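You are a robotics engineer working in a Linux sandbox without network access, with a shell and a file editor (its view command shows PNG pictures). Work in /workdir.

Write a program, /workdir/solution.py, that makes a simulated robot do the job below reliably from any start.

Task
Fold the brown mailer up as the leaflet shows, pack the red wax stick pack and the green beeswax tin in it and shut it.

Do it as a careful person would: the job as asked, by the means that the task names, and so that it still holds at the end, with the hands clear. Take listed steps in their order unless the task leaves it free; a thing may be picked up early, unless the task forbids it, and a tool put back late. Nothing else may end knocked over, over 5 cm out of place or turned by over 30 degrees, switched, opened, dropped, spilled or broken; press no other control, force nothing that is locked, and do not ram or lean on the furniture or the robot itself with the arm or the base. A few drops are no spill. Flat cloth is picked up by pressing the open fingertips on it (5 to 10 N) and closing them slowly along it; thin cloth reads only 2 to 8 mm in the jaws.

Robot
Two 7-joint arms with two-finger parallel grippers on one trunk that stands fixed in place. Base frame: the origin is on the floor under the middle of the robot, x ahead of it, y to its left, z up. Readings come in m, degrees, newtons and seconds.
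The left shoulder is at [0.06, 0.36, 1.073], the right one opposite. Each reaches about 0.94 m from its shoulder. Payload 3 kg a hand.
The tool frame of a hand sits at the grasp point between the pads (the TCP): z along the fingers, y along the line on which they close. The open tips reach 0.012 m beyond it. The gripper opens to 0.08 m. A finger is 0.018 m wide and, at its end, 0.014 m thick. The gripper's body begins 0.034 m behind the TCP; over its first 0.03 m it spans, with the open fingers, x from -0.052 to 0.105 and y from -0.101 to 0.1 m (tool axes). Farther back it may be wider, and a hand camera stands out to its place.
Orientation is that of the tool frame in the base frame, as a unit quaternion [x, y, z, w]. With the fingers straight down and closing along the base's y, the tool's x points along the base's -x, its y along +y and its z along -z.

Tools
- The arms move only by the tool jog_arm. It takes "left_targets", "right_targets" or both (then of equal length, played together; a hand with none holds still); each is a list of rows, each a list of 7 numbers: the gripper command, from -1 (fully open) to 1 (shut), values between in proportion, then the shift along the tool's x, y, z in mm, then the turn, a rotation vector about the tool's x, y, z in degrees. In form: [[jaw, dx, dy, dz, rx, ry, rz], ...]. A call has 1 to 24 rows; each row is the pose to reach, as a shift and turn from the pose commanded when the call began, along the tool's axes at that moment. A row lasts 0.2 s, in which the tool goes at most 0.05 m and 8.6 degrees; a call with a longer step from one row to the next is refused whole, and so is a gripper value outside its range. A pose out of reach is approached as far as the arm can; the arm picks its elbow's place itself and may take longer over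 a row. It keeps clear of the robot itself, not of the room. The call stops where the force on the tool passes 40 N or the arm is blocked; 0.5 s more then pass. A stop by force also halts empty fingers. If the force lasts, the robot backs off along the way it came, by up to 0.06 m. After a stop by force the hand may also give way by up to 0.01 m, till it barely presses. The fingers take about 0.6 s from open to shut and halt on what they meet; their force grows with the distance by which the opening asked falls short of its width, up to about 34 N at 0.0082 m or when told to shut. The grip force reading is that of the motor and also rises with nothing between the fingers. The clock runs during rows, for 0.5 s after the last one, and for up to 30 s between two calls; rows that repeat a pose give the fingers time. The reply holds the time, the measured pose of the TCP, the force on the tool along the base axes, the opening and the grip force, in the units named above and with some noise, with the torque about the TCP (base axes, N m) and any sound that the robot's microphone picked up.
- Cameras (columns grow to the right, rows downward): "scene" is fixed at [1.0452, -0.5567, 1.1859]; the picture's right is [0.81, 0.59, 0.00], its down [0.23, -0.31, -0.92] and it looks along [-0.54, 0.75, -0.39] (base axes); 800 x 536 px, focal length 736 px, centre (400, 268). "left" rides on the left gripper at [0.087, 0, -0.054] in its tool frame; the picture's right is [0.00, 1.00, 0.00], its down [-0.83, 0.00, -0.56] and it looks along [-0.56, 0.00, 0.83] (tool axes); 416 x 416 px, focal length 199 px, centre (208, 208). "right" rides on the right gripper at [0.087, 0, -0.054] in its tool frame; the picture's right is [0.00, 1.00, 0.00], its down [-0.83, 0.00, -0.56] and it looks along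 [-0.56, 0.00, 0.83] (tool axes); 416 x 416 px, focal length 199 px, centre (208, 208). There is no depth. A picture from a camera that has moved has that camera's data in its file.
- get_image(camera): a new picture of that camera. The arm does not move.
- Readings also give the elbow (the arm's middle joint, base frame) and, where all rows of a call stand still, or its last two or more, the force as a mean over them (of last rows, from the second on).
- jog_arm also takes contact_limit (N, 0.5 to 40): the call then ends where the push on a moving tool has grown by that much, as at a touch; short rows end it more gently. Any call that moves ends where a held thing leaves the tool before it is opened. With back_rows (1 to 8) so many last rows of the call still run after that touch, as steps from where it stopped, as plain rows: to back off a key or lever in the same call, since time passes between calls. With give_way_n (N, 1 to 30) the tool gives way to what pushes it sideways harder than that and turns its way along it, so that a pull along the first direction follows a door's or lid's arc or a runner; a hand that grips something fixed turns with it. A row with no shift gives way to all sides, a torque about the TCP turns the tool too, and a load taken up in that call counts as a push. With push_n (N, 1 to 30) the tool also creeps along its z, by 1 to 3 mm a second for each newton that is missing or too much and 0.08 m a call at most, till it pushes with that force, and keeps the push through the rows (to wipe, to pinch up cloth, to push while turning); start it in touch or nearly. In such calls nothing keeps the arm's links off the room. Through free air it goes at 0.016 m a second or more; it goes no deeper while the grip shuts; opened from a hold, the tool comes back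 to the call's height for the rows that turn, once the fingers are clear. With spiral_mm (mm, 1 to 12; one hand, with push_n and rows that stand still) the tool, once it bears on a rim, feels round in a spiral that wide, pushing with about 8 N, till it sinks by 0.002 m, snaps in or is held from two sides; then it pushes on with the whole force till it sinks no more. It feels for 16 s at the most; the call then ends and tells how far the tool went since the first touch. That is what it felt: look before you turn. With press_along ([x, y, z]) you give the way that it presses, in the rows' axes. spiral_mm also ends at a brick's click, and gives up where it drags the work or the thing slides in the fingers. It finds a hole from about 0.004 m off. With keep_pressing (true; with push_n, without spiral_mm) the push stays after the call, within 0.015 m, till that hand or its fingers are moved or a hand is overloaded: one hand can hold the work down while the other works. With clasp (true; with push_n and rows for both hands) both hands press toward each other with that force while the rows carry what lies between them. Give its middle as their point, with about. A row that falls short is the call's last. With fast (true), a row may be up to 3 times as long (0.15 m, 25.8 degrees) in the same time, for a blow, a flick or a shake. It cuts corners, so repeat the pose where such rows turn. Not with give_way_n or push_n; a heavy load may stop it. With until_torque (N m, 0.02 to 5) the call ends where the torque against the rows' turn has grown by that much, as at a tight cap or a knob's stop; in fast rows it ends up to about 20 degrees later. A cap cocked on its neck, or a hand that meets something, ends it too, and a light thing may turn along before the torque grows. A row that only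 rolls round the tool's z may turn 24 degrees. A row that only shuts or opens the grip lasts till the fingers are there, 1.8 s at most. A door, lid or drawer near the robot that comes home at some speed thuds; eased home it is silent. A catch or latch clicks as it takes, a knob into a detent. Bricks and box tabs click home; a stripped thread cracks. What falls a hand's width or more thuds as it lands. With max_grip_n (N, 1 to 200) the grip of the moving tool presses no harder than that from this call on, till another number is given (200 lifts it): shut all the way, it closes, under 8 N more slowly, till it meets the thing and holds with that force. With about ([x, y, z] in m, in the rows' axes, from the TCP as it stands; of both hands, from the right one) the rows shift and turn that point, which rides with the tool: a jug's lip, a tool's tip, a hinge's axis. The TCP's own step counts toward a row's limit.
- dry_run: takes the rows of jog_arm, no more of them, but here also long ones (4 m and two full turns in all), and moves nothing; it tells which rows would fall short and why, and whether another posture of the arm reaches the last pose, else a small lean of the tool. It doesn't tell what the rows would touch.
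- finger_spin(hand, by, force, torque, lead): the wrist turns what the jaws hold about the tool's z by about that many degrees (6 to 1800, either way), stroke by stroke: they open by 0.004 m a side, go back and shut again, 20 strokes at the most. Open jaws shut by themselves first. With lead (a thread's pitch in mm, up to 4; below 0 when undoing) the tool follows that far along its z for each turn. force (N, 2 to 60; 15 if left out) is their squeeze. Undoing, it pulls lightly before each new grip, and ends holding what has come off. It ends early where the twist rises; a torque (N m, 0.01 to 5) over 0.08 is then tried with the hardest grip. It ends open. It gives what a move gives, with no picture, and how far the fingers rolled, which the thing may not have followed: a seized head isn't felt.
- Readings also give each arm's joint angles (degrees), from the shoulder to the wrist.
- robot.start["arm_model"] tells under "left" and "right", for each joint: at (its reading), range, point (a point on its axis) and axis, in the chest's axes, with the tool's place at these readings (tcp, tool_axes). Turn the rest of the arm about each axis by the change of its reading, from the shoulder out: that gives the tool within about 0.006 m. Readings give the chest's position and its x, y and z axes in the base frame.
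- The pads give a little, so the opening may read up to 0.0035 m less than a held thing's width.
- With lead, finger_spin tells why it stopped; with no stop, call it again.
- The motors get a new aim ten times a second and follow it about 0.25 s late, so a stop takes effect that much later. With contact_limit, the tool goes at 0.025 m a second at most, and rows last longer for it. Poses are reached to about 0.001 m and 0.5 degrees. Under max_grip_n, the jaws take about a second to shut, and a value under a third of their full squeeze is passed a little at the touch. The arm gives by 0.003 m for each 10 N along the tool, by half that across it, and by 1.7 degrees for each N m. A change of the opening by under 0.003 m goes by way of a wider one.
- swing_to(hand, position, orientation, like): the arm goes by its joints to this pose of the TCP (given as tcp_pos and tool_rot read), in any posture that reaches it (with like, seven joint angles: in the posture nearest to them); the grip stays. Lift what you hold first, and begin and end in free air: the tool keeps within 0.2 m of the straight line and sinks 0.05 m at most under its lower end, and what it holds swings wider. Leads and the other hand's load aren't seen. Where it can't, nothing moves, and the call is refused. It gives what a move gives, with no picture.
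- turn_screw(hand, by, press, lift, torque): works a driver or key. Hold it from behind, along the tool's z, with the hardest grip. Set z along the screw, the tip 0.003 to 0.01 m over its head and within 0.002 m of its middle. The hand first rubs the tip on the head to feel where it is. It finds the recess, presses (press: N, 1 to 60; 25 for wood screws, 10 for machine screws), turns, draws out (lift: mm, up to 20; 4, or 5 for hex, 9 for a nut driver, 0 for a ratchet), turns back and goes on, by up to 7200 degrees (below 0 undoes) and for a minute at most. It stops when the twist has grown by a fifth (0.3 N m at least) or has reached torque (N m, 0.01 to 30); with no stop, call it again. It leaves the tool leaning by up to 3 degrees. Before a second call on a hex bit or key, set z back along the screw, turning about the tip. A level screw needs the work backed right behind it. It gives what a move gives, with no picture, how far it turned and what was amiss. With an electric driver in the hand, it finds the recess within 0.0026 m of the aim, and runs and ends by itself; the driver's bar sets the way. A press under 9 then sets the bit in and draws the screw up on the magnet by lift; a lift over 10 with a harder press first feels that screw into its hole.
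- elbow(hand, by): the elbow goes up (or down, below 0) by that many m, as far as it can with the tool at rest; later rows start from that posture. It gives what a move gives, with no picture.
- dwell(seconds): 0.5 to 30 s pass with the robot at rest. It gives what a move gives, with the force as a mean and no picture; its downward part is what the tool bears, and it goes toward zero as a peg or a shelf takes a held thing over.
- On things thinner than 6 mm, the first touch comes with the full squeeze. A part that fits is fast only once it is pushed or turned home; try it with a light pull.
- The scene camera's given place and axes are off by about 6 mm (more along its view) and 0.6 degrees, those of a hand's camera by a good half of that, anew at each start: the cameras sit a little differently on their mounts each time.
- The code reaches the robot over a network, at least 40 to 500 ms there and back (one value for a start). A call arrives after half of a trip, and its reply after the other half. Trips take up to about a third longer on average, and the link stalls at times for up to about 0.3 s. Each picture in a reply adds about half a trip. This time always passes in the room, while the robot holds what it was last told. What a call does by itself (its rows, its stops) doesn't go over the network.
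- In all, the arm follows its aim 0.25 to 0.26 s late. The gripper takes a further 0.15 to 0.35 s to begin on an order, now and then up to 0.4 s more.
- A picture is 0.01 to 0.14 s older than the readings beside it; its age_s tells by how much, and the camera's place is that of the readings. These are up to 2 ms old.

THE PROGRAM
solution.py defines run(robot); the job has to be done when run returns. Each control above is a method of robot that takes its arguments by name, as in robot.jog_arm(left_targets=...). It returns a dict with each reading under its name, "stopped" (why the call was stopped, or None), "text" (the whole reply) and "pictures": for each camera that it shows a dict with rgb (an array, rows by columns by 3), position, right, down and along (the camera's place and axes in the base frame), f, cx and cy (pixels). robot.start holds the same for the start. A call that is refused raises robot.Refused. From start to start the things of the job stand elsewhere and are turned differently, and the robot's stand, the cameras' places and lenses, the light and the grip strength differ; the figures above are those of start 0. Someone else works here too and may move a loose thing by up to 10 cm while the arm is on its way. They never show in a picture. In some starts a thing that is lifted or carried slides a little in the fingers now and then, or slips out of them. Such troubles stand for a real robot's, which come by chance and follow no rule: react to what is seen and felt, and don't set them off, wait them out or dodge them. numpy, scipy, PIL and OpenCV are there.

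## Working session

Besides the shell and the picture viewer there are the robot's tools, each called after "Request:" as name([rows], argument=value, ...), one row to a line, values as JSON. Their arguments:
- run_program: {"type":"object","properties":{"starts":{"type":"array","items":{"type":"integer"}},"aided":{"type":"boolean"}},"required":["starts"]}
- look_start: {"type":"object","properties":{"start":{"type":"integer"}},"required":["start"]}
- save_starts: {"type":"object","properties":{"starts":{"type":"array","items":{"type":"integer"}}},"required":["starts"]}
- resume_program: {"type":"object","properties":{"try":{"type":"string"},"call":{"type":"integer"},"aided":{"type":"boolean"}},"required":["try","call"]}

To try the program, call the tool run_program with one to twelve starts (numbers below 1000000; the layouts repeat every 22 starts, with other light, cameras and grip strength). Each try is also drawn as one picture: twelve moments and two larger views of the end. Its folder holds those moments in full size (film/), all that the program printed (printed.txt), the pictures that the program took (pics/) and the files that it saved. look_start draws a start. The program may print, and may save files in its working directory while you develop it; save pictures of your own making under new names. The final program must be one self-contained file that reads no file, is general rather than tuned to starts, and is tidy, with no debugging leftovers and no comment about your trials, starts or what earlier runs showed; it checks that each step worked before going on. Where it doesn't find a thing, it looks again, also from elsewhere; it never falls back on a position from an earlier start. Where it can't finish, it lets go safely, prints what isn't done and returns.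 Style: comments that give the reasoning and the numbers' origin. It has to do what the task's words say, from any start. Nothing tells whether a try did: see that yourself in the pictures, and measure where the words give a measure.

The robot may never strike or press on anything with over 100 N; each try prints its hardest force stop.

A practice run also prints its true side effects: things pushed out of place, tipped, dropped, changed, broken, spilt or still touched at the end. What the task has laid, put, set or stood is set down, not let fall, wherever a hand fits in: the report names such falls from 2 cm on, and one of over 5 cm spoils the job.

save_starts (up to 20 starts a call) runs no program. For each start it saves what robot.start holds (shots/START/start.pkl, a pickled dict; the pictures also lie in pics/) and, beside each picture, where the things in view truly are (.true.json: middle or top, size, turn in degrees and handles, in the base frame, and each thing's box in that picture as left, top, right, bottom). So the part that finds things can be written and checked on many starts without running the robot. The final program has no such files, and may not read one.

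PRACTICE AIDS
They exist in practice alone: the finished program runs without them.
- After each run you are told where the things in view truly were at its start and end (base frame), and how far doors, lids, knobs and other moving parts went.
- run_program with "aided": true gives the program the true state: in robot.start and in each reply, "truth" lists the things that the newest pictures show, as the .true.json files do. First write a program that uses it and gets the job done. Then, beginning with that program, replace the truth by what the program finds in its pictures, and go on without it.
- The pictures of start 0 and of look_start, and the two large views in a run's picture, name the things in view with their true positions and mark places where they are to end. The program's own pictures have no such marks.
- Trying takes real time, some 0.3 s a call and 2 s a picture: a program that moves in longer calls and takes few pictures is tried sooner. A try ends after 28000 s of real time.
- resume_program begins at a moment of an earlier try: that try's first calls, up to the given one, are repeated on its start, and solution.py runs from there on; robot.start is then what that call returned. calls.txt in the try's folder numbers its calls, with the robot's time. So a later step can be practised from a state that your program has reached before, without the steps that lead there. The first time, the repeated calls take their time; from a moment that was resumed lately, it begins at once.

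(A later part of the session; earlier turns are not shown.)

```bash
cd /workdir; cat dev/fold.py
```

```text
from plan import *
CARD = 3.0
def other(h): return HANDS[h == 'left']
def fingers(B, p, lean=0, cam=-1, edge=0, off=0):
    """Hand that closes along X, leans toward +Y by lean, has its camera toward cam*Y; the tip's edge on side edge*Y, off mm along X, is at p."""
    R = axes((0, -sd(lean), -cd(lean)), (0, cam, 0))
    return B @ T(A(p, float) - R[:, 0] * 9 * edge * cam - A([off, 0, 0]), R)
def sideways(B, side): return B @ T(R=rot([0, 0, 1], -90 * side))
def on_wall(hinge, out, r, a):
    """(y, z) of the outer face of a panel hinged at y=hinge that lay toward out*Y, r from the hinge, folded by a."""
    return hinge + out * (r * cd(a) + 1.5 * sd(a)), 1.5 + r * sd(a) - 1.5 * cd(a)
def up(M, z): return T((0, 0, z)) @ M
def toggle(g, P, edge, way, arc, away, far=6):
    """edge: the tip against the panel's end on the table; way: along the panel; arc(d): the path with the tip d beyond edge."""
    at = lambda z, back: T((0, 0, z) - back * way) @ edge
    for _ in range(3):
        g.move({P: at(7, far)}, step=20); g.move({P: at(3, far)}, step=1.5)
        if far > 6: g.move({P: at(3, 5)}, step=6)
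        g.settle({P: at(0.7, 3.5)})
        g.press(P, 11, way, 2.3, 8); d = (g.cmd[P] - edge)[:3, 3] @ way; g.st(f'squeeze {d:.1f}')
        d = d + 2 if g.real else 4.5; path = arc(d)
        g.move({P: path[:3]}, step=2); g.move({P: path[3:]}, step=8, hold=1); g.st('toggled', P)
        if np.linalg.norm(g.force(P)) > 2: return d
        g.move({P: away}, step=15)
    raise Stop('a panel would not rise')
def front_wall(g, B, H):
    P = other(H)
    hold = lambda z, y=16: fingers(B, (0, y, z), 20, 1, 1)
    def push(r, a, lean, x=0): return fingers(B, (x, *on_wall(-51.5, -1, r, a)), -lean, -1, 1)
    x = 45 if P == 'right' else -45
    g.enter({P: fingers(B, (0, -140, 150), 0, -1, 1), H: hold(150, 60)})
    g.move({H: [hold(40), hold(9)], P: [fingers(B, (0, -125, 40), 0, -1, 1), fingers(B, (0, -118, 7), 0, -1, 1)]}, opening={H: 60, P: 40})
    g.move({H: hold(1)}, step=1.2, hold=2)
    g.press(H, 20); g.move({H: T(-2.6 * B[:3, 1]) @ g.cmd[H]}, step=1, hold=1); g.press(H, 23); g.st('press')
    r = 60 - toggle(g, P, fingers(B, (0, -111.5, 0), 0, -1, 1), B[:3, 1], lambda d: [push(60 - d, a, 0) for a in (2, 5, 10, 20, 30, 38)], [push(75, 40, 0), push(75, 10, 0)])
    g.move({P: [push(r, 45, 0), push(r + 1, 51, 0), push(r + 3, 51, 0), push(62, 49, 0), push(70, 40, 5), push(70, 15, 20, x), push(64, 11, 20, x)]}, step=12); g.st('let go')
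    g.move({P: [push(r, a, l, x) for r, a, l in ((57, 13, 20), (54, 22, 20), (52, 35, 22), (50, 50, 26), (47, 65, 28))]}, step=6)
    g.move({P: [push(45, a, 28, x) for a in (80, 95, 110, 125, 134)]}, step=10, hold=6); g.st('134')
    g.move({P: [push(45, a, 28, x) for a in (120, 105, 90, 75, 58)]}, step=12)
    g.move({P: [push(70, 52, 20, x), fingers(B, (0, -120, 130), -10)], H: [hold(20), hold(130, 110)]}); g.st('free', 'scene')
def back_start(g, B, H):
    P = other(H)
    hold = lambda z: fingers(B, (0, 106, z), 28, 1, 1)
    def lift(r, a, lean): return fingers(B, (0, *on_wall(51.5, -1, r, a)), -lean, 1, 1)
    g.enter({P: fingers(B, (0, -120, 150), 0, 1), H: hold(130)})
    g.move({H: [hold(40), hold(9)], P: [fingers(B, (0, -100, 70), 0, 1, 1), fingers(B, (0, -100, 10), 0, 1, 1)]}, opening={H: 60, P: 40})
    g.move({H: hold(1)}, step=1.2, hold=1)
    g.press(H, 20); g.move({H: T(-2.6 * B[:3, 1]) @ g.cmd[H]}, step=1, hold=1); g.press(H, 23); g.st('press')
    r = 104.5 - toggle(g, P, fingers(B, (0, -53, 0), 0, 1, 1), B[:3, 1], lambda d: [lift(104.5 - d, a, l) for a, l in ((1.5, 0), (3, 0), (6, 0), (12, 0), (20, 0), (30, 4))], [lift(150, 25, 0), lift(152, 4, 0)], 46)
    g.move({P: [lift(r + d, a, l) for d, a, l in ((0, 40, 8), (0, 50, 12), (1, 60, 16), (1, 68, 18), (1, 78, 20))]}, step=10); g.dwell(4); g.st('75', 'scene')
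    g.move({P: [lift(r + 3, 60, 20), lift(r + 5, 45, 20), lift(125, 38, 15)]}, step=12); g.st('free', 'scene')
    g.move({H: [hold(15), fingers(B, (0, 160, 90), 15, 1, 1), fingers(B, (0, 170, 220), 0, 1, 1)], P: [lift(160, 38, 10), fingers(B, (0, -120, 170), 0, 1), fingers(B, (0, -120, 220), 0, 1)]}, step=25); g.st('off', 'scene')
def side_hold(B, m, a, z=0):
    y, zz = on_wall(51.5, -1, 87, a)
    return fingers(sideways(B, m), (-m * (y + 42), 185, zz + 3 + z), 20, 1, 1)
def behind_tuck(B, a, lean, cam, out=0):
    """The finger's face, 22 mm above its tip, at the tuck flap's edge."""
    return fingers(B, (0, 51.5 + 214.5 * cd(a) + out - 22 * sd(lean), 214.5 * sd(a) - 22 * cd(lean)), lean, cam, -1)
def behind(B, r, a, lean, cam=1): return fingers(B, (0, *on_wall(51.5, 1, r, a)), lean, cam, -1)
def back_more(g, B, H, m, cam):
    P = other(H); hold = lambda *a: side_hold(B, m, *a)
    g.enter({P: hold(50, 140), H: fingers(B, (0, 200, 240), 0, cam)})
    g.move({P: hold(50, 10), H: g.cmd[H]}, opening={P: 56, H: 0})
    g.move({P: [hold(a) for a in (45, 35, 25, 15, 5)]}, step=8); g.move({P: hold(0, -2)}, step=1.2, hold=2)
    g.press(P, 24); g.st('side', 'left')
    g.move({H: [up(behind_tuck(B, 33, 5, cam, 24), 60), behind_tuck(B, 33, 10, cam, 20)]}, step=30)
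    g.move({H: [behind_tuck(B, a, l, cam) for a, l in ((35, 24), (45, 25), (55, 25), (65, 20), (78, 15), (90, 12))] + [behind(B, 190, a, l, cam) for a, l in ((102, 8), (115, 2), (133, -4))]}, step=18); g.dwell(3); g.st('126', 'scene')
    g.move({H: [behind(B, 195, a, l, cam) for a, l in ((110, 6), (92, 16), (75, 25), (58, 30))] + [fingers(B, (0, 205, 235), 0, cam)]}, step=30); g.st('free', 'scene')
def back_wall(g, B, H):
    push = lambda *a: behind(B, *a)
    g.enter({H: fingers(B, (0, 205, 235), 0, 1)})
    g.move({H: [fingers(B, (0, 207, 125), 0, 1), fingers(B, (0, 170, 82), 24, 1), fingers(B, (0, 125, 47), 45, 1)]}, step=25); g.st('behind', 'scene')
    g.move({H: [push(50, a, l) for a, l in ((80, 45), (95, 36), (110, 25), (128, 18))]}, step=10); g.move({H: push(50, 141, 12)}, step=3, hold=1); g.st('141')
    g.press(H, 19, B[:3, :3] @ (0, -sd(146), cd(146)), 2, 4, 1.5); g.dwell(5); g.st('152', 'scene')
    g.move({H: [push(50, a, l) for a, l in ((140, 14), (130, 18), (110, 28), (90, 40), (75, 45))]}, step=8, hold=2); g.st('rel', 'scene')
    g.move({H: [fingers(B, (0, 120, 80), 35, 1), fingers(B, (0, 150, 160), 15, 1), fingers(B, (0, 150, 270), 0, 1)]})
def let_go(g, h, z=200): g.move({h: [up(g.cmd[h], d) for d in (2, 5, 10, z)]})
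def drag(g, B, B2, h, m, a=62):
    def at(F, r):
        return F @ T((25, -51.5 - r * cd(a), 1.5 + r * sd(a)), axes((0, cd(a), -sd(a)), (m, 0, 0)))
    g.enter({h: up(at(B, 80), 60)})
    g.move({h: [at(B, 80), at(B, 40)]}, opening=36, step=25)
    g.move({h: g.cmd[h]}, opening=0, max_grip_n=20); g.st('pinched')
    g.move({h: [up(at(B, 40), 1), up(at(B2, 40), 1), at(B2, 40)]}, step=8, turn=3, hold=1); g.st('dragged', 'scene')
    g.move({h: g.cmd[h]}, opening=36)
    g.move({h: [at(B2, 80), up(at(B2, 80), 60)]}, step=25)
def flap_hold(B, m, z=0): return fingers(sideways(B, m), (0, 168, CARD + z), 20, 1, 1)
def hold_flap(g, B, h, m):
    g.move({h: flap_hold(B, m, 7)}, opening=64); g.move({h: flap_hold(B, m, -2)}, step=1.2, hold=2); g.press(h, 25)
def front_more(g, B, P, m):
    def push(r, a, lean): return fingers(B, (m * 20, *on_wall(-51.5, -1, r, a)), -lean, -1, 1)
    g.enter({other(P): flap_hold(B, -m, 130), P: fingers(B, (m * 20, -140, 130), 0, -1, 1)})
    hold_flap(g, B, other(P), -m)
    g.move({P: [push(85, 30, 20), push(52, 35, 24)] + [push(45, a, 28) for a in (50, 65, 80, 95, 110, 128)]}, step=12, opening=40); g.move({P: push(45, 141, 28)}, step=3, hold=1)
    g.press(P, 20, B[:3, :3] @ (0, sd(146), cd(146)), 2, 4, 1.5); g.dwell(5); g.st('152', P)
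    g.move({P: [push(45, a, 28) for a in (140, 130, 115, 100, 85, 66)]}, step=8); g.st('rel', P)
    g.move({P: fingers(B, (m * 60, -120, 110), -10)})
def one_finger(B, m, p, lean=0, yaw=0, k=1):
    """Open hand on side m, camera to the front (yaw 0) or outward (90); p (mirrored for m < 0) is the middle of the inner/front (k=1) or outer/back fingertip."""
    R = rot([0, 0, 1], m * yaw) @ axes((0, sd(lean), -cd(lean)), (0, -1, 0))
    return B @ T((A(p, float) + 47 * k * A([cd(yaw), sd(yaw), 0])) * (m, 1, 1), R)
def on_ear(B, m, end, e):
    if end > 0: r, z, lean, yaw = np.interp(e, (55, 100, 140), (46, 41, 38)), 18, 28, np.clip(85 - 1.1 * e, 0, 85)
    else: r, z, lean, yaw = np.interp(e, (55, 100, 140), (44, 38, 36)), 19, np.interp(e, (100, 160), (28, 5)), 90
    n = A([sd(e), end * cd(e)]); depth = 7 * abs(n @ (cd(yaw), sd(yaw))) + 9 * cd(lean) * abs(n @ (-sd(yaw), cd(yaw)))
    return one_finger(B, m, (*((85, end * 51.5) + r * A([cd(e), -end * sd(e)]) + n * (1.5 + depth)), z), lean, yaw, end)
def ears(g, B, P, m, hold=False):
    g.enter({P: one_finger(B, m, (185, 60, 120), 15, 85), **({other(P): flap_hold(B, -m, 130)} if hold else {})})
    if hold: hold_flap(g, B, other(P), -m)
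    for end in (1, -1):
        at = lambda e: on_ear(B, m, end, e)
        g.move({P: [one_finger(B, m, (x, end * y, z), lean, 88, end) for x, y, z, lean in ((165, 100, 70, 24), (145, 108, 30, 28), (125, 106, 19, 28))]}, opening=80, step=30)
        g.st('at ear', 'scene')
        g.move({P: [at(e) for e in (*range(-10, 160, 15), 165)]}, step=10); g.dwell(2); g.st('165', ['scene',P])
        g.move({P: [at(e) for e in (150, 135, 120, 105, 90)]}, step=8)
        g.move({P: [one_finger(B, m, (125, end * 12, 30), 28, 45 - 45 * end, end), one_finger(B, m, (175, -20, 85), 15, 45 - 45 * end, end)]}, step=25); g.st('free', 'scene')
def upright(g, B, P, m):
    at = lambda r, a: fingers(B, (m * 35, *on_wall(-51.5, -1, r, a)), -15, -1, 1)
    g.enter({P: fingers(B, (m * 60, -95, 110), -15)})
    g.move({P: at(50, 62)}, opening=40); g.move({P: [at(48, 80), at(46, 96)]}, step=4, hold=2); g.move({P: at(46, 82)}, step=3); g.st('front up', 'scene')
    g.move({P: [fingers(B, (m * 35, -80, 90), -15), fingers(B, (0, -20, 250))]})
def upright2(g, B, P, m):
    at = lambda y, z: fingers(B, (m * 25, y, z), -8, -1, -1)
    g.enter({P: at(20, 235)})
    g.move({P: [at(135, 235), at(135, 185)]})
    g.move({P: [at(85, 195), at(33, 195)]}, step=12, hold=2); g.move({P: at(66, 195)}, step=6); g.st('back up', 'scene')
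    g.move({P: [at(75, 240), fingers(B, (m * 200, 0, 240))]})
ROLL = 44
def side(B, m, x, z, lean, y=-22):
    """Hand on side m that closes along X and leans outward, the middle between its tips at (m*x, y, z)."""
    return B @ T((m * x, y, z), axes((-m * sd(lean), 0, -cd(lean)), (0, -1, 0)))
def on_flap(B, m, outer, bend, r, lean):
    """The inner fingertip on the inner wall's outer face, r from its hinge."""
    a = outer + 2 * bend
    p = A([88.3, 1.5]) + sum(l * A([cd(t), sd(t)]) for l, t in ((61.1, outer), (6.7, outer + bend), (r, a)))
    n = A([sd(a), -cd(a)]); u = A([cd(lean), -sd(lean)])
    return side(B, m, *(p + n * (1.5 + 7 * abs(n @ u)) + u * (ROLL / 2 + 7)), lean)
def astride(B, m, z, lean, opening=ROLL, x=91):
    """The outer finger's inner corner on the upright outer wall."""
    return side(B, m, x - opening / 2 * cd(lean), z + opening / 2 * sd(lean), lean)
def lift_side(g, B, P, m, rise):
    H = other(P)
    edge = lambda x, z: side(B, m, x + ROLL / 2 + 14, z, 0)
    g.enter({P: edge(220, 140)})
    g.move({P: edge(223, 30), }, opening=ROLL)
    if g.real: g.move({H: T(2.6 * m * B[:3, 0]) @ g.cmd[H]}, step=1)
    arc = lambda d, angles=(2, 5, 10, 20, 32, 45): [edge(149.4 + 6.7 * cd(a / 2) + (57.9 - d) * cd(a) + .8 * sd(a), 1.5 + 6.7 * sd(a / 2) + (57.9 - d) * sd(a) - .8 * cd(a)) for a in angles]
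    d = toggle(g, P, edge(214, 0), -m * B[:3, 0], arc, [edge(215, 50), edge(225, 30)])
    g.move({P: arc(d, (58, 70))}, step=8, hold=1); g.st('70', P)
    g.move({P: [edge(182, 62), edge(205, 55), edge(222, 30), edge(219, 4)]}, step=15); g.st('let go', P)
    tip = lambda x, z, lean: side(B, m, x + (ROLL / 2 + 14) * cd(lean), z - (ROLL / 2 + 14) * sd(lean), lean)
    g.move({P: [tip(213, 4, 0), tip(207, 13, 5), tip(195, 24, 12), tip(178, 33, 18), tip(163, 41, 22)]}, step=8); g.st('pass 2', P)
    g.move({P: [tip(x, z + k * rise, l) for x, z, k, l in ((151, 54, .4, 25), (136, 73, .8, 28), (116, 85, 1, 30))]}, step=10); g.st('half', P)
    g.move({P: [tip(90, 87 + .8 * rise, 30)]}, step=10); g.st('3/4', P)
    g.move({P: [tip(62, 80 + .3 * rise, 30), astride(B, m, 42, 30)]}, step=8); g.st('level', P)
    g.move({P: [astride(B, m, 34, 20), astride(B, m, 26, 8), astride(B, m, 25, 0)]}, step=4, turn=3); g.st('down', P)
def finish(g, B, h, m):
    let_go(g, other(h), 15)
    g.move({h: g.cmd[h]}, opening=9, hold=5); g.st(f'w {g.width(h):.1f}', h)
    g.move({h: astride(B, m, 23, 0, 10, 90)}, step=4, hold=1); g.st('back', h)
    g.move({h: astride(B, m, 23, 0, 26, 90)}, opening=26, step=3, hold=3); g.st('wide', h)
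    st = lambda t: g.st(f'{t} {g.width(h):.1f} f{g.last[h + "_finger_force"]}', h)
    g.move({h: astride(B, m, 9, 0, 26, 89)}, step=1.5, hold=2); st('crease')
    g.move({h: astride(B, m, 7, 0, 26, 88)}, step=1.5, hold=6); st('crease')
    g.move({h: astride(B, m, 21, 0, 26, 90)}, step=3, hold=1); st('eased')
    g.move({h: astride(B, m, 21, 0, 9, 90)}, opening=0, step=3, hold=3, max_grip_n=25); st('shut')
    g.move({h: g.cmd[h]}, hold=3, max_grip_n=3); st('light')
    for z in (15, 11, 8, 6):
        g.move({h: astride(B, m, z, 0, 9, 90)}, step=1.5, hold=2); st('down')
        if g.force(h)[2] > 31: break
    for n in (1, 6, 14, 2): g.move({h: g.cmd[h]}, hold=5, max_grip_n=n); st(f'grip {n}')
    g.move({h: astride(B, m, 21, 0, 9, 90)}, step=3, hold=1); st('eased')
    g.move({h: g.cmd[h]}, opening=ROLL, hold=2); g.st('open', h)
    g.move({h: up(g.cmd[h], 65)}, step=25); g.st('off', h)
def hold_wall(g, B, h, m):
    at = lambda z: side(B, m, 85 + 47, z, 0)
    g.move({h: at(87)}, opening=80); g.move({h: at(70)}, step=8); g.move({h: at(63)}, step=1.2, hold=1); g.press(h, 25); g.st('wall held', h)
def roles(B):
    return HANDS if B[1, 0] > -sd(85) and B[0, 0] > 0 else HANDS[::-1]
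```

```bash
cd /workdir; cat dev/exp.py; echo -----; cat dev/dbg.py; echo -----; cat dev/plan.py; echo ----; cat dev/arm.py; echo ----; cat dev/card.py; echo ---; cat solution.py; cat dev/L dev/M
```

```text
from dbg import *
from fold import *
def fresh(g):
    g.look('scene'); g.B=g.box(); return g.B
def need(g,name,lo,hi=200):
    if not lo<=g.ang(name)<=hi: raise Stop(f'{name} {g.ang(name)}')
def walls(g):
    B=fresh(g)
    perform(g, front_wall, [(B, h) for h in roles(B)]); B=fresh(g)
    perform(g, back_start, [(B, h) for h in roles(B)]); B=fresh(g); need(g,'back wall',20)
def walls2(g):
    B=fresh(g)
    args = perform(g, back_more, [(B, h, m * (1 if h == 'left' else -1), cam) for cam in (1,-1) for m in (1, -1) for h in roles(B)])
    perform(g, back_wall, [args[:2]]); let_go(g, other(args[1])); B=fresh(g); g.st('CHECKPOINT walls'); need(g,'back wall',75)
def place(g):
    B=fresh(g); B2=T((566,-55,740),rot([0,0,1],-90))
    perform(g, drag, [(B,B2,h,m,g.ang('front wall')) for h in HANDS[::-1] for m in (1,-1)]); B=fresh(g); g.st('CHECKPOINT dragged')
def ears1(g):
    B=fresh(g); perform(g, ears, [(B,'right',1)]); let_go(g,'left',130); B=fresh(g); g.st('CHECKPOINT ears')
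    need(g,'right back ear',70); need(g,'right front ear',70)
def ears2(g):
    B=fresh(g); perform(g, ears, [(B,'left',-1,True)]); g.st('CHECKPOINT ears2'); need(g,'left back ear',70); need(g,'left front ear',70)
def side1(g):
    B=fresh(g); perform(g, upright, [(B,'left',-1)]); perform(g, upright2, [(B,'left',-1)])
    perform(g, lift_side, [(B,'left',-1)]); g.st('CHECKPOINT rolled'); finish(g,B,'left',-1)
def sideA(g):
    B=fresh(g); perform(g, lift_side, [(B,'left',-1,13)]); need(g,'left outer wall',80); finish(g,B,'left',-1); need(g,'left wall top',70)
def sideB(g):
    let_go(g,'right',130); B=fresh(g); hold_wall(g,B,'left',-1); B=fresh(g)
    perform(g, lift_side, [(B,'right',1,3)]); need(g,'right outer wall',80); finish(g,B,'right',1)
def finA(g):
    B=fresh(g); g.open['left']=ROLL; g.move({'left':up(g.cmd['left'],3)},step=2); finish(g,B,'left',-1); need(g,'left wall top',70)
def closeups(g):
    B=fresh(g); h='right'; out=[]
    def step(g):
        g.enter({h: fingers(B,(80,60,120),0,-1)})
        for x,y in ((85,55),(150,10),(210,55),(90,-10)):
            g.move({h: fingers(B,(x,y,12),0,-1)},opening=80,hold=2)
            if g.real: out.append(g.look(h))
    perform(g,step,[()]); pickle.dump((B,out),open('close.pkl','wb'))
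def outward(g):
    B=fresh(g); h='left'
    def step(g):
        g.enter({h: fingers(B,(-100,-30,200),0,-1)})
        g.move({h: [fingers(B,(-20,-30,110),0,-1),fingers(B,(-20,-30,45),0,-1)]},opening=40); g.move({h: fingers(B,(-20,-38,45),0,-1)},step=3)
        for i in range(8):
            g.move({h: fingers(B,(-20,-39.5-i*.8,45),0,-1)},step=1,hold=1); g.st('out',h)
            if g.real and g.ang('front wall')<89.8: break
        g.move({h: [fingers(B,(-20,-32,45),0,-1),fingers(B,(-20,-32,130),0,-1)]},step=20); g.st('out',h)
    perform(g,step,[()])
def run(robot):
    g=DRig(robot)
    for f in (finA,sideB): f(g)
-----
import os, pickle, builtins
from plan import *
np.set_printoptions(precision=2, suppress=True, linewidth=200)
_log = open('log.txt', 'w', buffering=1) if 'runs' in os.getcwd() else None
def log(*a): builtins.print(*a, file=_log)
AB = {'lid': 'lid', 'front wall': 'F', 'back wall': 'B', 'tuck flap': 'T'}
class DRig(Rig):
    strict = True
    def __init__(s, robot):
        s.things = {}; s.n = 0; s.B = np.eye(4); super().__init__(robot); s.n = 0; s.note = log
        if 'arm_model' in robot.start: pickle.dump({k: v for k, v in robot.start.items() if k in ('arm_model', 'chest position', 'chest axes')}, open('/workdir/dev/model.pkl', 'wb'))
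        st = robot.start if 'arm_model' in robot.start else pickle.load(open('/workdir/dev/model.pkl', 'rb'))
        s.arm = {h: Arm(st, h) for h in HANDS}
    def take(s, rep):
        s.n += 1
        for t in rep.get('truth') or []:
            s.things[t['name']] = dict(t, t=rep.get('t'))
        l = s.things.get('mailer leaflet')
        if l: s.L = T([l['centre'][0] * 1000, l['centre'][1] * 1000, 740], rot([0, 0, 1], l['yaw']))
        note = [l for l in rep['text'].split('\n') if l.strip() and not l.startswith(('t:', 'left_', 'right_', 'left j', 'right j', 'chest', 'stops so', 'stopped in'))] if 'arm_model' not in rep and not rep.get('pictures') else []
        if note: log(f'  [{s.n}] note:', ' / '.join(note)[:200])
        if rep.get('stopped'): log(f'  [{s.n}] STOP', rep['stopped'].replace('the force on the tool passed its limit','limit').replace('(the readings are from after the stop); the commanded pose is now the measured one','')[:150])
        return super().take(rep)
    def move(s, *a, **k):
        ok = super().move(*a, **k)
        if not ok and not s.last['stopped']: log(f'  [{s.n}] SHORT', [np.round(s.last[h + '_joint angles']) for h in HANDS])
        if not ok and s.strict: s.st('failed', 'scene'); raise Stop('failed')
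        return ok
    def box(s):
        m = s.things['brown mailer']; return T([m['centre'][0] * 1000, m['centre'][1] * 1000, 740], rot([0, 0, 1], m['yaw'])) @ T((0, -51.5 * (1 - cd(m['tilt'])) - 1.5 * sd(m['tilt']), 0))
    def ang(s, n): return s.things['brown mailer ' + n]['now']
    def st(s, tag='', cam=None):
        for c in ([cam] if isinstance(cam, str) else cam or []): s.look(c)
        ab = lambda n: AB.get(n[13:]) or ''.join(w[0] for w in n.split()[2:])
        o = [f"{h[0]}({','.join(f'{v:.1f}' if abs(v)<9.9 else f'{v:.0f}' for v in (inv(s.B) @ s.pose(h))[:3, 3])}|{','.join(f'{v:.0f}' for v in s.B[:3, :3].T @ s.force(h)+0.0)})" for h in HANDS]
        a = ' '.join(f"{ab(n)}={t['now']:.0f}{'' if t['t'] == s.last['t'] else '?'}" for n, t in sorted(s.things.items()) if abs(t.get('now', 0)) > 1.5)
        m = s.things.get('brown mailer'); b = ''
        if m:
            c = (inv(s.B) @ A([*(A(m['centre']) * 1000), 1]))[:3]; dy = m['yaw'] - np.degrees(np.arctan2(s.B[1, 0], s.B[0, 0]))
            b = f"box({c[0]:.0f},{c[1]:.0f},{c[2]:.0f}) {dy:.0f} t{m['tilt']}{'' if m['t'] == s.last['t'] else '?'}"
        for n in ('left', 'right'):
            try: o_, t_, i_ = [s.ang(f'{n} {w}') for w in ('outer wall', 'wall top', 'inner wall')]
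            except KeyError: continue
            if o_ > 80 and t_ > 30 and t_ < 120: b += ' tab %.2f,%.2f' % tuple(A([88.3, 1.5]) + sum(l * A([cd(t), sd(t)]) for l, t in ((61.1, o_), (6.5, o_ + t_), (62.2, o_ + t_ + i_))))
        log(f"[{s.n}] {s.last['t']:.0f}s {tag}", *o, a, b)
-----
from arm import *
LINKS = 23
class Ghost:
    """Stands in for the Rig while a step is rehearsed: it only notes the poses."""
    real = False
    def __init__(s, g):
        s.cmd = {}; s.open = dict(g.open); s.track = []; s.first = {}
    def enter(s, poses):
        s.first = poses; s.cmd = dict(poses); s.track.append((dict(s.cmd), dict(s.open)))
    def move(s, paths, opening=None, **_):
        paths = {h: ([w] if isinstance(w, np.ndarray) else list(w)) for h, w in paths.items()}
        if opening is not None:
            for h in paths: s.open[h] = opening.get(h, s.open[h]) if isinstance(opening, dict) else opening
        for i in range(max(map(len, paths.values()))):
            to = {h: w[min(i, len(w) - 1)] for h, w in paths.items()}
            n = int(max(max(gap(s.cmd[h], to[h]) / A([60, 15])) for h in to)) + 1; at = dict(s.cmd)
            for k in range(n):
                s.cmd.update({h: lerp(at[h], to[h], (k + 1) / n) for h in to})
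                if max(max(gap(s.cmd[h], s.track[-1][0][h]) / A([15, 5])) for h in to) > 1: s.track.append((dict(s.cmd), dict(s.open)))
        return True
    def pose(s, h): return s.cmd[h]
    def force(s, h): return np.full(3, 5.)
    def width(s, h): return s.open[h]
    def __getattr__(s, name): return lambda *a, **k: True
def tracks(g, h, ghost):
    """For every posture at the step's entry: (score, joints, spheres along the step)."""
    arm = g.arm[h]; out = []
    if h not in ghost.first: return [(50, None, A([arm.balls(g.joints(h), g.open[h])] * len(ghost.track)), '')]
    near, e = arm.follow(g.joints(h), ghost.first[h])
    for q0 in [near] * int(e < 1 and gap(g.cmd[h], ghost.first[h])[1] < 50) + arm.postures(ghost.first[h]):
        q = q0; balls = []; score = (50, ''); at = None
        for cmd, opening in ghost.track:
            if cmd[h] is not at:
                p, e = arm.ik(q, cmd[h]); at = cmd[h]
                b = arm.balls(p, opening[h])
                score = min(score, (2 * arm.margin(p) - 4 - e, 'lim'), (70 - np.abs(p - q).max(), 'jump'), (g.room(b[LINKS:]) - 15, 'room')); q = p
                if score[0] < -30: break
            balls.append(b)
        else: out.append((score[0], q0, A(balls), score[1]))
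    return out
def plan(g, step, *args):
    ghost = Ghost(g); step(ghost, *args); best = (-999, None, 'none')
    rights = tracks(g, 'right', ghost)
    for sl, ql, bl, wl in tracks(g, 'left', ghost):
        for sr, qr, br, wr in rights:
            d = np.linalg.norm(bl[:, :, None, :3] - br[:, None, :, :3], axis=3) - bl[:, :, None, 3] - br[:, None, :, 3]
            c = min(d[:, LINKS:].min(), d[:, :, LINKS:].min()) - 10
            qs = {h: q for h, q in zip(HANDS, (ql, qr)) if q is not None}
            score = min(sl, sr, c, 25) + (min(sl, 40) + min(sr, 40) + min(c, 40)) / 10 - sum(np.abs(q - g.joints(h))[:3].max() / 60 + abs(g.arm[h].swing(q) - 35) / 20 for h, q in qs.items())
            if score > best[0]: best = (score, qs, f'L {sl:.0f}{wl} R {sr:.0f}{wr} c {c:.0f} sw {[round(g.arm[h].swing(q)) for h, q in qs.items()]}')
    return best
def perform(g, step, variants):
    best = None
    for args in variants:
        p = plan(g, step, *args)
        if best is None or p[0] > best[0][0] + 3: best = p, args
        if best[0][0] > 18: break
    (score, qs, why), args = best
    g.note(step.__name__, f'{score:.0f}', why, [a for a in args if not isinstance(a, np.ndarray)])
    if qs is None: raise Stop('out of reach')
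    g.postures = qs; ghost = Ghost(g); step(ghost, *args)
    g.direct = [h for h in qs if np.abs(g.arm[h].follow(g.joints(h), ghost.first[h])[0] - qs[h]).max() < 0.1 and gap(g.cmd[h], ghost.first[h])[1] < 50]
    step(g, *args)
    return args
----
from rig import *
class Arm:
    def __init__(s, start, hand):
        m = start['arm_model'][hand]; C = T(A(start['chest position']) * 1000, A(start['chest axes']).T)
        s.side = 1 if hand == 'left' else -1
        s.at = A(m['at']); s.range = A(m['range']); s.axis = A(m['axis']) @ C[:3, :3].T
        s.axis /= np.linalg.norm(s.axis, axis=1, keepdims=True)
        s.point = A(m['point']) * 1000 @ C[:3, :3].T + C[:3, 3]
        s.tool = C @ T(A(m['tcp']) * 1000, axes(m['tool_axes'][2], m['tool_axes'][0])) @ TIP
        s.K = A([np.cross(np.eye(3), a) for a in s.axis]); s.KK = s.K @ s.K
    def fk(s, q):
        d = np.radians(q - s.at)[:, None, None]
        F = np.tile(np.eye(4), (7, 1, 1)); F[:, :3, :3] += np.sin(d) * s.K + (1 - np.cos(d)) * s.KK
        F[:, :3, 3] = s.point - (F[:, :3, :3] @ s.point[..., None])[..., 0]
        for i in range(1, 7): F[i] = F[i - 1] @ F[i]
        return F[6] @ s.tool, (F[:, :3, :3] @ s.axis[..., None])[..., 0], (F[:, :3, :3] @ s.point[..., None])[..., 0] + F[:, :3, 3]
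    def ik(s, q, goal, n=8):
        q = A(q, float)
        for _ in range(n):
            M, ax, pt = s.fk(q)
            D = goal[:3, :3] @ M[:3, :3].T
            e = np.r_[(goal[:3, 3] - M[:3, 3]) / 1000, 0.15 * (D[2, 1] - D[1, 2]), 0.15 * (D[0, 2] - D[2, 0]), 0.15 * (D[1, 0] - D[0, 1])]
            if np.abs(e).max() < 3e-4: break
            r = (M[:3, 3] - pt) / 1000
            J = np.vstack([(ax[:, [1, 2, 0]] * r[:, [2, 0, 1]] - ax[:, [2, 0, 1]] * r[:, [1, 2, 0]]).T, ax.T * 0.3])
            dq = np.degrees(J.T @ np.linalg.solve(J @ J.T + 1e-4 * np.eye(6), e))
            q = np.clip(q + dq / max(1, np.abs(dq).max() / 15), *s.range.T)
        return q, np.linalg.norm(e) * 1000
    def swivel(s, q, by):
        """The posture with the same tool pose and the elbow swung outward by so many degrees."""
        goal = s.fk(q)[0]
        for _ in range(int(np.ceil(abs(by) / 4))):
            M, ax, pt = s.fk(q)
            n = np.linalg.svd(np.vstack([np.cross(ax, M[:3, 3] - pt).T / 1000, ax.T]))[2][-1]
            line = (pt[4] - pt[0]) / np.linalg.norm(pt[4] - pt[0]); way = -s.side * np.cross(line, pt[3] - pt[0])
            rate = np.cross(ax[:3], pt[3] - pt[:3]).T @ n[:3] @ way / (way @ way)
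            q, _ = s.ik(np.clip(q + np.clip(n / rate * by / np.ceil(abs(by) / 4), -12, 12), *s.range.T), goal)
        return q
    def swing(s, q):
        M, ax, pt = s.fk(q); line = (pt[4] - pt[0]) / np.linalg.norm(pt[4] - pt[0])
        out = -s.side * np.cross(line, (0, 0, 1)); out /= np.linalg.norm(out); up = np.cross(line, out) * s.side
        return np.degrees(np.arctan2((pt[3] - pt[0]) @ out, (pt[3] - pt[0]) @ up))
    def follow(s, q, goal):
        """Joints after a straight move to goal, and by how many mm the move falls short on the way."""
        M = s.fk(q)[0]; d, a = gap(M, goal); n = int(max(d / 50, a / 12)) + 1; worst = 0
        for k in range(n):
            q, e = s.ik(q, lerp(M, goal, (k + 1) / n)); worst = max(worst, e)
        return q, worst
    def postures(s, goal):
        """Joint sets that reach goal, with the elbow swung outward by 10 to 85 degrees."""
        q = A([-25., 40, 55, 115, -30, 65, -45]); M = s.fk(q)[0]
        q, _ = s.follow(q, T(goal[:3, 3], axes(goal[:3, 2], M[:3, 0]))); M = s.fk(q)[0]
        spin = np.degrees(np.arctan2(M[:3, 1] @ goal[:3, 0], M[:3, 0] @ goal[:3, 0])) * -s.side
        found = []; first = q
        for swings in ((40, 55, 70, 85), (25, 10)):
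            q = first; q[6] = -45
            for swing in swings:
                q = s.swivel(q, swing - s.swing(q)); M = s.fk(q)[0]; p = q.copy()
                p[6] += np.degrees(np.arctan2(M[:3, 1] @ goal[:3, 0], M[:3, 0] @ goal[:3, 0])) * -s.side
                p[6] = (p[6] + 225) % 360 - 225
                flipped = p * (1, -1, 1, 1, 1, 1, 1) - 180 * np.sign(p) * (1, 0, 1, 0, 0, 0, 0)
                for p in (p, flipped):
                    if s.margin(p) > 3:
                        p, e = s.ik(p, goal)
                        if e < 1: found.append(p)
        return found
    def margin(s, q): return np.minimum(q - s.range[:, 0], s.range[:, 1] - q).min()
    def balls(s, q, opening=0):
        """Spheres (x, y, z, r) that cover the arm from the elbow on."""
        M, ax, pt = s.fk(q)
        w = pt[4]; u = ax[4] * np.sign(ax[4] @ (w - pt[3])); f = -s.side * ax[5]
        hand = hand_balls(opening, s.side); hand[:, :3] = hand[:, :3] @ M[:3, :3].T + M[:3, 3]
        top = M[:3, 3] - M[:3, 2] * 219
        links = [(*(w + f * a - u * b), r) for a, b, r in ((0, 0, 52), (40, 0, 52), (80, 0, 50), (85, 60, 40), (70, 120, 40), (30, 180, 52), (0, 240, 60), (0, 310, 60))]
        return np.vstack([hand, links, [(*(w + top) / 2, 50), (*pt[3], 75)]])
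def hand_balls(opening, side):
    b = [(0, s * (opening / 2 + y), -d, r) for s in (-1, 1) for y, d, r in ((7, 9, 9), (9, 23, 10), (13, 37, 13))]
    b += [(0, y, -d, r) for y in np.linspace(-1, 1, 7) * 77 for d, r in ((68, 23), (96, 28))]
    b += [(-36, 0, -76, 22), (88, 0, -82, 22), (55, 0, -100, 16), (0, 68 * side, -145, 24)]
    b += [(0, 0, -d, 46) for d in (150, 185, 220, 256)]
    return A(b, float)
PART = ['finger'] * 6 + ['body'] * 14 + ['box', 'cam', 'stalk', 'grip'] + ['wrist'] * 4 + ['j6', 'j6', 'fork', 'fork', 'fork', 'fore', 'fore', 'fore', 'l6', 'elbow']
----
from plan import *
def hinge(parent, at, out, angle):
    """Frame of a panel: origin on its hinge, y across the panel, z toward its inner face."""
    return parent @ T((*at, 0), rot([0, 0, 1], out)) @ T(R=rot([1, 0, 0], angle))
def box(w, l, w2=None): return [(-w, 0), (w, 0), (w2 or w, l), (-(w2 or w), l)]
def panels(front=0, back=0, lid=0, tuck=0, ears=(0, 0, 0, 0), sides=((0, 0, 0), (0, 0, 0)), wings=(0, 0)):
    """ears: left front, right front, left back, right back."""
    base = T((0, 0, 1.5)); P = {'base': (base @ T((0, -51.5, 0)), box(88.3, 103))}
    F = hinge(base, (0, -51.5), 180, front); K = hinge(base, (0, 51.5), 0, back); L = hinge(K, (0, 60.8), 0, lid)
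    P.update(front=(F, box(85, 60)), back=(K, box(85, 60.8)), lid=(L, box(77, 99.7)))
    P['tuck'] = hinge(L, (0, 99.7), 0, tuck), [(-71.5, 0), (71.5, 0), (71.5, 32), (65, 47.5), (49.5, 54), (-49.5, 54), (-65, 47.5), (-71.5, 32)]
    for i, m in enumerate((-1, 1)):
        n = 'LR'[i]
        for name, W, s, e in ((n + 'F', F, -m, ears[i]), (n + 'B', K, m, ears[2 + i])):
            P[name] = hinge(W, (85 * s, 0), -90 * s, e), [(-s * r, d) for r, d in ((3.5, 0), (59, 0), (59, 22), (43.5, 47), (3.5, 47))]
        P[n + 'wing'] = hinge(L, (77 * m, 0), -90 * m, wings[i]), [(-m * r, d) for r, d in ((3, 0), (93, 0), (78, 38), (63, 51), (53, 51), (32, 43), (10, 28))]
        O = hinge(base, (88.3 * m, 0), -90 * m, sides[i][0]); U = hinge(O, (0, 61.1), 0, sides[i][1])
        P.update({n + 'outer': (O, box(53, 61.1)), n + 'top': (U, box(50, 6.7)), n + 'inner': (hinge(U, (0, 6.7), 0, sides[i][2]), box(48, 58, 45.5))})
    return P
def cloud(opening):
    def block(x0, x1, y0, y1, d0, d1, lo=None):
        g = np.stack(np.meshgrid(*[np.linspace(0, 1, max(2, int(abs(b - a) / 5) + 1)) for a, b in ((x0, x1), (y0, y1), (d0, d1))], indexing='ij'), -1).reshape(-1, 3)
        g = g[((g == 0) | (g == 1)).any(1)]; lo = lo or (x0, x1, y0, y1); t = g[:, 2]
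        e = [a * (1 - t) + b * t for a, b in zip(lo, (x0, x1, y0, y1))]
        return np.c_[e[0] + (e[1] - e[0]) * g[:, 0], e[2] + (e[3] - e[2]) * g[:, 1], -(d0 + (d1 - d0) * t)]
    o = opening / 2; two = lambda p: np.vstack([p, p * (1, -1, 1)]); a = np.linspace(0, 360, 40)
    return dict(pad=two(block(-9, 9, o, o + 14, 0, 20)), shank=two(np.vstack([block(-10.5, 10.5, o + 16, o + 26, 20, 40, (-9, 9, o + 3, o + 14)), block(-10.5, 10.5, o + 16, o + 26, 40, 46)])),
                body=np.vstack([block(-28, 28, -101, 101, 46, 100, (-18, 18, -97, 97)), block(-28, 28, -101, 101, 100, 122)]), box=block(-52, -30, -16, 16, 56, 95),
                cam=np.vstack([block(76, 108, -15, 15, 62, 100), block(32, 80, -6, 6, 90, 112)]), wrist=np.vstack([np.c_[44 * cd(a), 44 * sd(a), a * 0 - d] for d in range(122, 300, 8)]))
def touch(M, opening, P, skip=()):
    """Smallest gaps between the hand (pose in the box frame) and the panels."""
    out = []
    for part, pts in cloud(opening).items():
        w = pts @ M[:3, :3].T + M[:3, 3]
        if part != 'pad': out.append((w[:, 2].min(), part, 'table'))
        for name, (F, poly) in P.items():
            if (part, name) in skip: continue
            p = (w - F[:3, 3]) @ F[:3, :3]; a = A(poly, float); e = np.roll(a, -1, 0) - a
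            n = np.c_[e[:, 1], -e[:, 0]] / np.linalg.norm(e, axis=1)[:, None]; n *= np.sign(((a - a.mean(0)) * n).sum(1))[:, None]
            d = (p[:, :2] @ n.T - (a * n).sum(1)).max(1); z = np.abs(p[:, 2]) - 1.5
            c = np.hypot(np.maximum(d, 0), np.maximum(z, 0)).min(); ins = d < 0
            if ins.any() and p[ins, 2].min() < 0 < p[ins, 2].max() and c < 3: c = -min(-d.min(), p[ins, 2].max() + 1.5, 1.5 - p[ins, 2].min())
            out.append((c, part, name))
    return ' '.join(f'{p}/{n} {c:.0f}' for c, p, n in sorted(out)[:3])
---
import sys; sys.path.insert(0,'/workdir/dev')
import exp, rig
def run(robot):
    try: exp.run(robot)
    except rig.Stop as e: print(e)
#!/bin/bash
# newest run's logs: L [lines] [width]
cd /workdir/runs; n=$(ls | tail -1 | cut -d_ -f1)
for r in ${n}_*; do echo "== $r $(date +%T)"; tail -n ${1:-60} $r/log.txt | cut -c1-${2:-200}; done
#!/usr/bin/env python3
# M run cols scale names... : mosaic of a run's pictures into pics/v.png ; name may be n (index among pics, negative ok)
import sys,glob,cv2,numpy as np
run=sorted(glob.glob(f'/workdir/runs/{sys.argv[1]}*'))[-1]; cols=int(sys.argv[2]); sc=float(sys.argv[3]); fs=sorted(glob.glob(run+'/pics/*.png')); ims=[]
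for n in sys.argv[4:]:
    crop=None
    if ':' in n: n,c=n.split(':'); crop=list(map(int,c.split(',')))
    f=fs[int(n)] if n.startswith('-') else (glob.glob(f'{run}/pics/{n}*.png')+glob.glob(f'{run}/film/{n[1:]}*.png'))[0]
    im=cv2.imread(f)
    if crop: im=im[crop[1]:crop[3],crop[0]:crop[2]]
    im=cv2.resize(im,None,fx=sc,fy=sc,interpolation=cv2.INTER_CUBIC if sc>1 else cv2.INTER_AREA); cv2.putText(im,f.split('/')[-1][:-4],(4,16),0,.55,(0,255,255),2); ims.append(im)
h=max(i.shape[0] for i in ims); w=max(i.shape[1] for i in ims); ims=[np.pad(i,((0,h-i.shape[0]),(0,w-i.shape[1]),(0,0))) for i in ims]
while len(ims)%cols: ims.append(ims[0]*0)
cv2.imwrite('/workdir/pics/v.png',np.vstack([np.hstack(ims[i:i+cols]) for i in range(0,len(ims),cols)]))
```

```bash
cd /workdir; ls start0/pics shots/16 shots/16/pics; cat shots/16/pics/*scene.true.json | head -120; ls runs | tail -5
```

```text
shots/16:
pics
start.pkl

shots/16/pics:
000_left.json
000_left.png
000_left.true.json
000_right.json
000_right.png
000_right.true.json
000_scene.json
000_scene.png
000_scene.true.json

start0/pics:
000_left.json
000_left.png
000_right.json
000_right.png
000_scene.json
000_scene.png
{"time_s": 0.0, "things": [{"name": "brown mailer", "centre": [0.532, -0.045, 0.741], "size": [0.176, 0.103, 0.003], "yaw": -43.0, "tilt": 0, "foot_top_z": [0.74, 0.743], "box": [301, 368, 443, 474]}, {"name": "red wax stick pack", "centre": [0.471, 0.191, 0.748], "size": [0.09, 0.044, 0.017], "yaw": 27.0, "tilt": 0, "foot_top_z": [0.74, 0.757], "box": [383, 303, 451, 328]}, {"name": "brown mailer inside", "top": [0.534, -0.042, 0.743], "size": [0.132, 0.076], "yaw": -43.0}, {"name": "green beeswax tin", "centre": [0.334, 0.148, 0.749], "size": [0.054, 0.054, 0.018], "yaw": -48.0, "tilt": 0, "foot_top_z": [0.74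, 0.758], "box": [296, 294, 335, 320]}, {"name": "brown mailer right front ear", "centre": [0.556, -0.177, 0.741], "handles": [[0.571, -0.186, 0.741]], "moves": "turns", "axis": [-0.68, -0.74, 0.0], "pivot": [0.538, -0.164, 0.741], "now": -0.0, "shut_open": [90.0, 0.0], "box": [279, 471, 350, 515]}, {"name": "brown mailer front wall", "centre": [0.476, -0.105, 0.741], "moves": "turns", "axis": [-0.74, 0.68, 0.0], "pivot": [0.497, -0.083, 0.741], "now": 0.0, "shut_open": [90.0, 0.0], "box": [250, 384, 341, 486]}, {"name": "brown mailer right outer wall", "centre": [0.619, -0.126, 0.741], "moves": "turns", "axis": [-0.68, -0.74, 0.0], "pivot": [0.597, -0.105, 0.741], "now": -0.0, "shut_open": [90.0, 0.0], "box": [342, 451, 471, 516]}, {"name": "brown mailer right wall top", "centre": [0.644, -0.149, 0.741], "moves": "turns", "axis": [-0.68, -0.74, 0.0], "pivot": [0.642, -0.146, 0.741], "now": -0.0, "shut_open": [90.0, 0.0], "box": [363, 489, 469, 518]}, {"name": "brown mailer right inner wall", "centre": [0.668, -0.171, 0.741], "handles": [[0.685, -0.186, 0.741]], "moves": "turns", "axis": [-0.68, -0.74, 0.0], "pivot": [0.647, -0.151, 0.741], "now": -0.0, "shut_open": [90.0, 0.0], "box": [365, 494, 494, 536]}, {"name": "brown mailer left lid wing", "centre": [0.569, 0.142, 0.741], "handles": [[0.559, 0.164, 0.741]], "moves": "turns", "axis": [0.68, 0.74, 0.0], "pivot": [0.584, 0.125, 0.741], "now": 0.0, "shut_open": [90.0, 0.0], "box": [438, 336, 507, 363]}, {"name": "brown mailer left back ear", "centre": [0.507, 0.087, 0.741], "handles": [[0.492, 0.096, 0.741]], "moves": "turns", "axis": [0.68, 0.74, 0.0], "pivot": [0.525, 0.073, 0.741], "now": 0.0, "shut_open": [90.0, 0.0], "box": [379, 346, 433, 369]}, {"name": "brown mailer right back ear", "centre": [0.665, -0.059, 0.741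], "handles": [[0.675, -0.073, 0.741]], "moves": "turns", "axis": [-0.68, -0.74, 0.0], "pivot": [0.65, -0.042, 0.741], "now": 0.0, "shut_open": [90.0, 0.0], "box": [445, 437, 504, 478]}, {"name": "mailer leaflet", "centre": [0.778, 0.236, 0.887], "size": [0.42, 0.121, 0.295], "yaw": -47.0, "tilt": 0, "foot_top_z": [0.74, 1.035], "box": [538, 91, 800, 465]}, {"name": "brown mailer left inner wall", "centre": [0.395, 0.081, 0.741], "handles": [[0.378, 0.096, 0.741]], "moves": "turns", "axis": [0.68, 0.74, 0.0], "pivot": [0.417, 0.06, 0.741], "now": -0.0, "shut_open": [90.0, 0.0], "box": [286, 325, 368, 356]}, {"name": "brown mailer left front ear", "centre": [0.398, -0.032, 0.741], "handles": [[0.388, -0.017, 0.741]], "moves": "turns", "axis": [0.68, 0.74, 0.0], "pivot": [0.413, -0.049, 0.741], "now": -0.0, "shut_open": [90.0, 0.0], "box": [250, 366, 300, 393]}, {"name": "brown mailer back wall", "centre": [0.587, 0.015, 0.741], "moves": "turns", "axis": [0.74, -0.68, 0.0], "pivot": [0.567, -0.007, 0.741], "now": -0.0, "shut_open": [90.0, 0.0], "box": [388, 361, 498, 450]}]}053_start16
054_start16
055_start16
056_start16
057_start16
```

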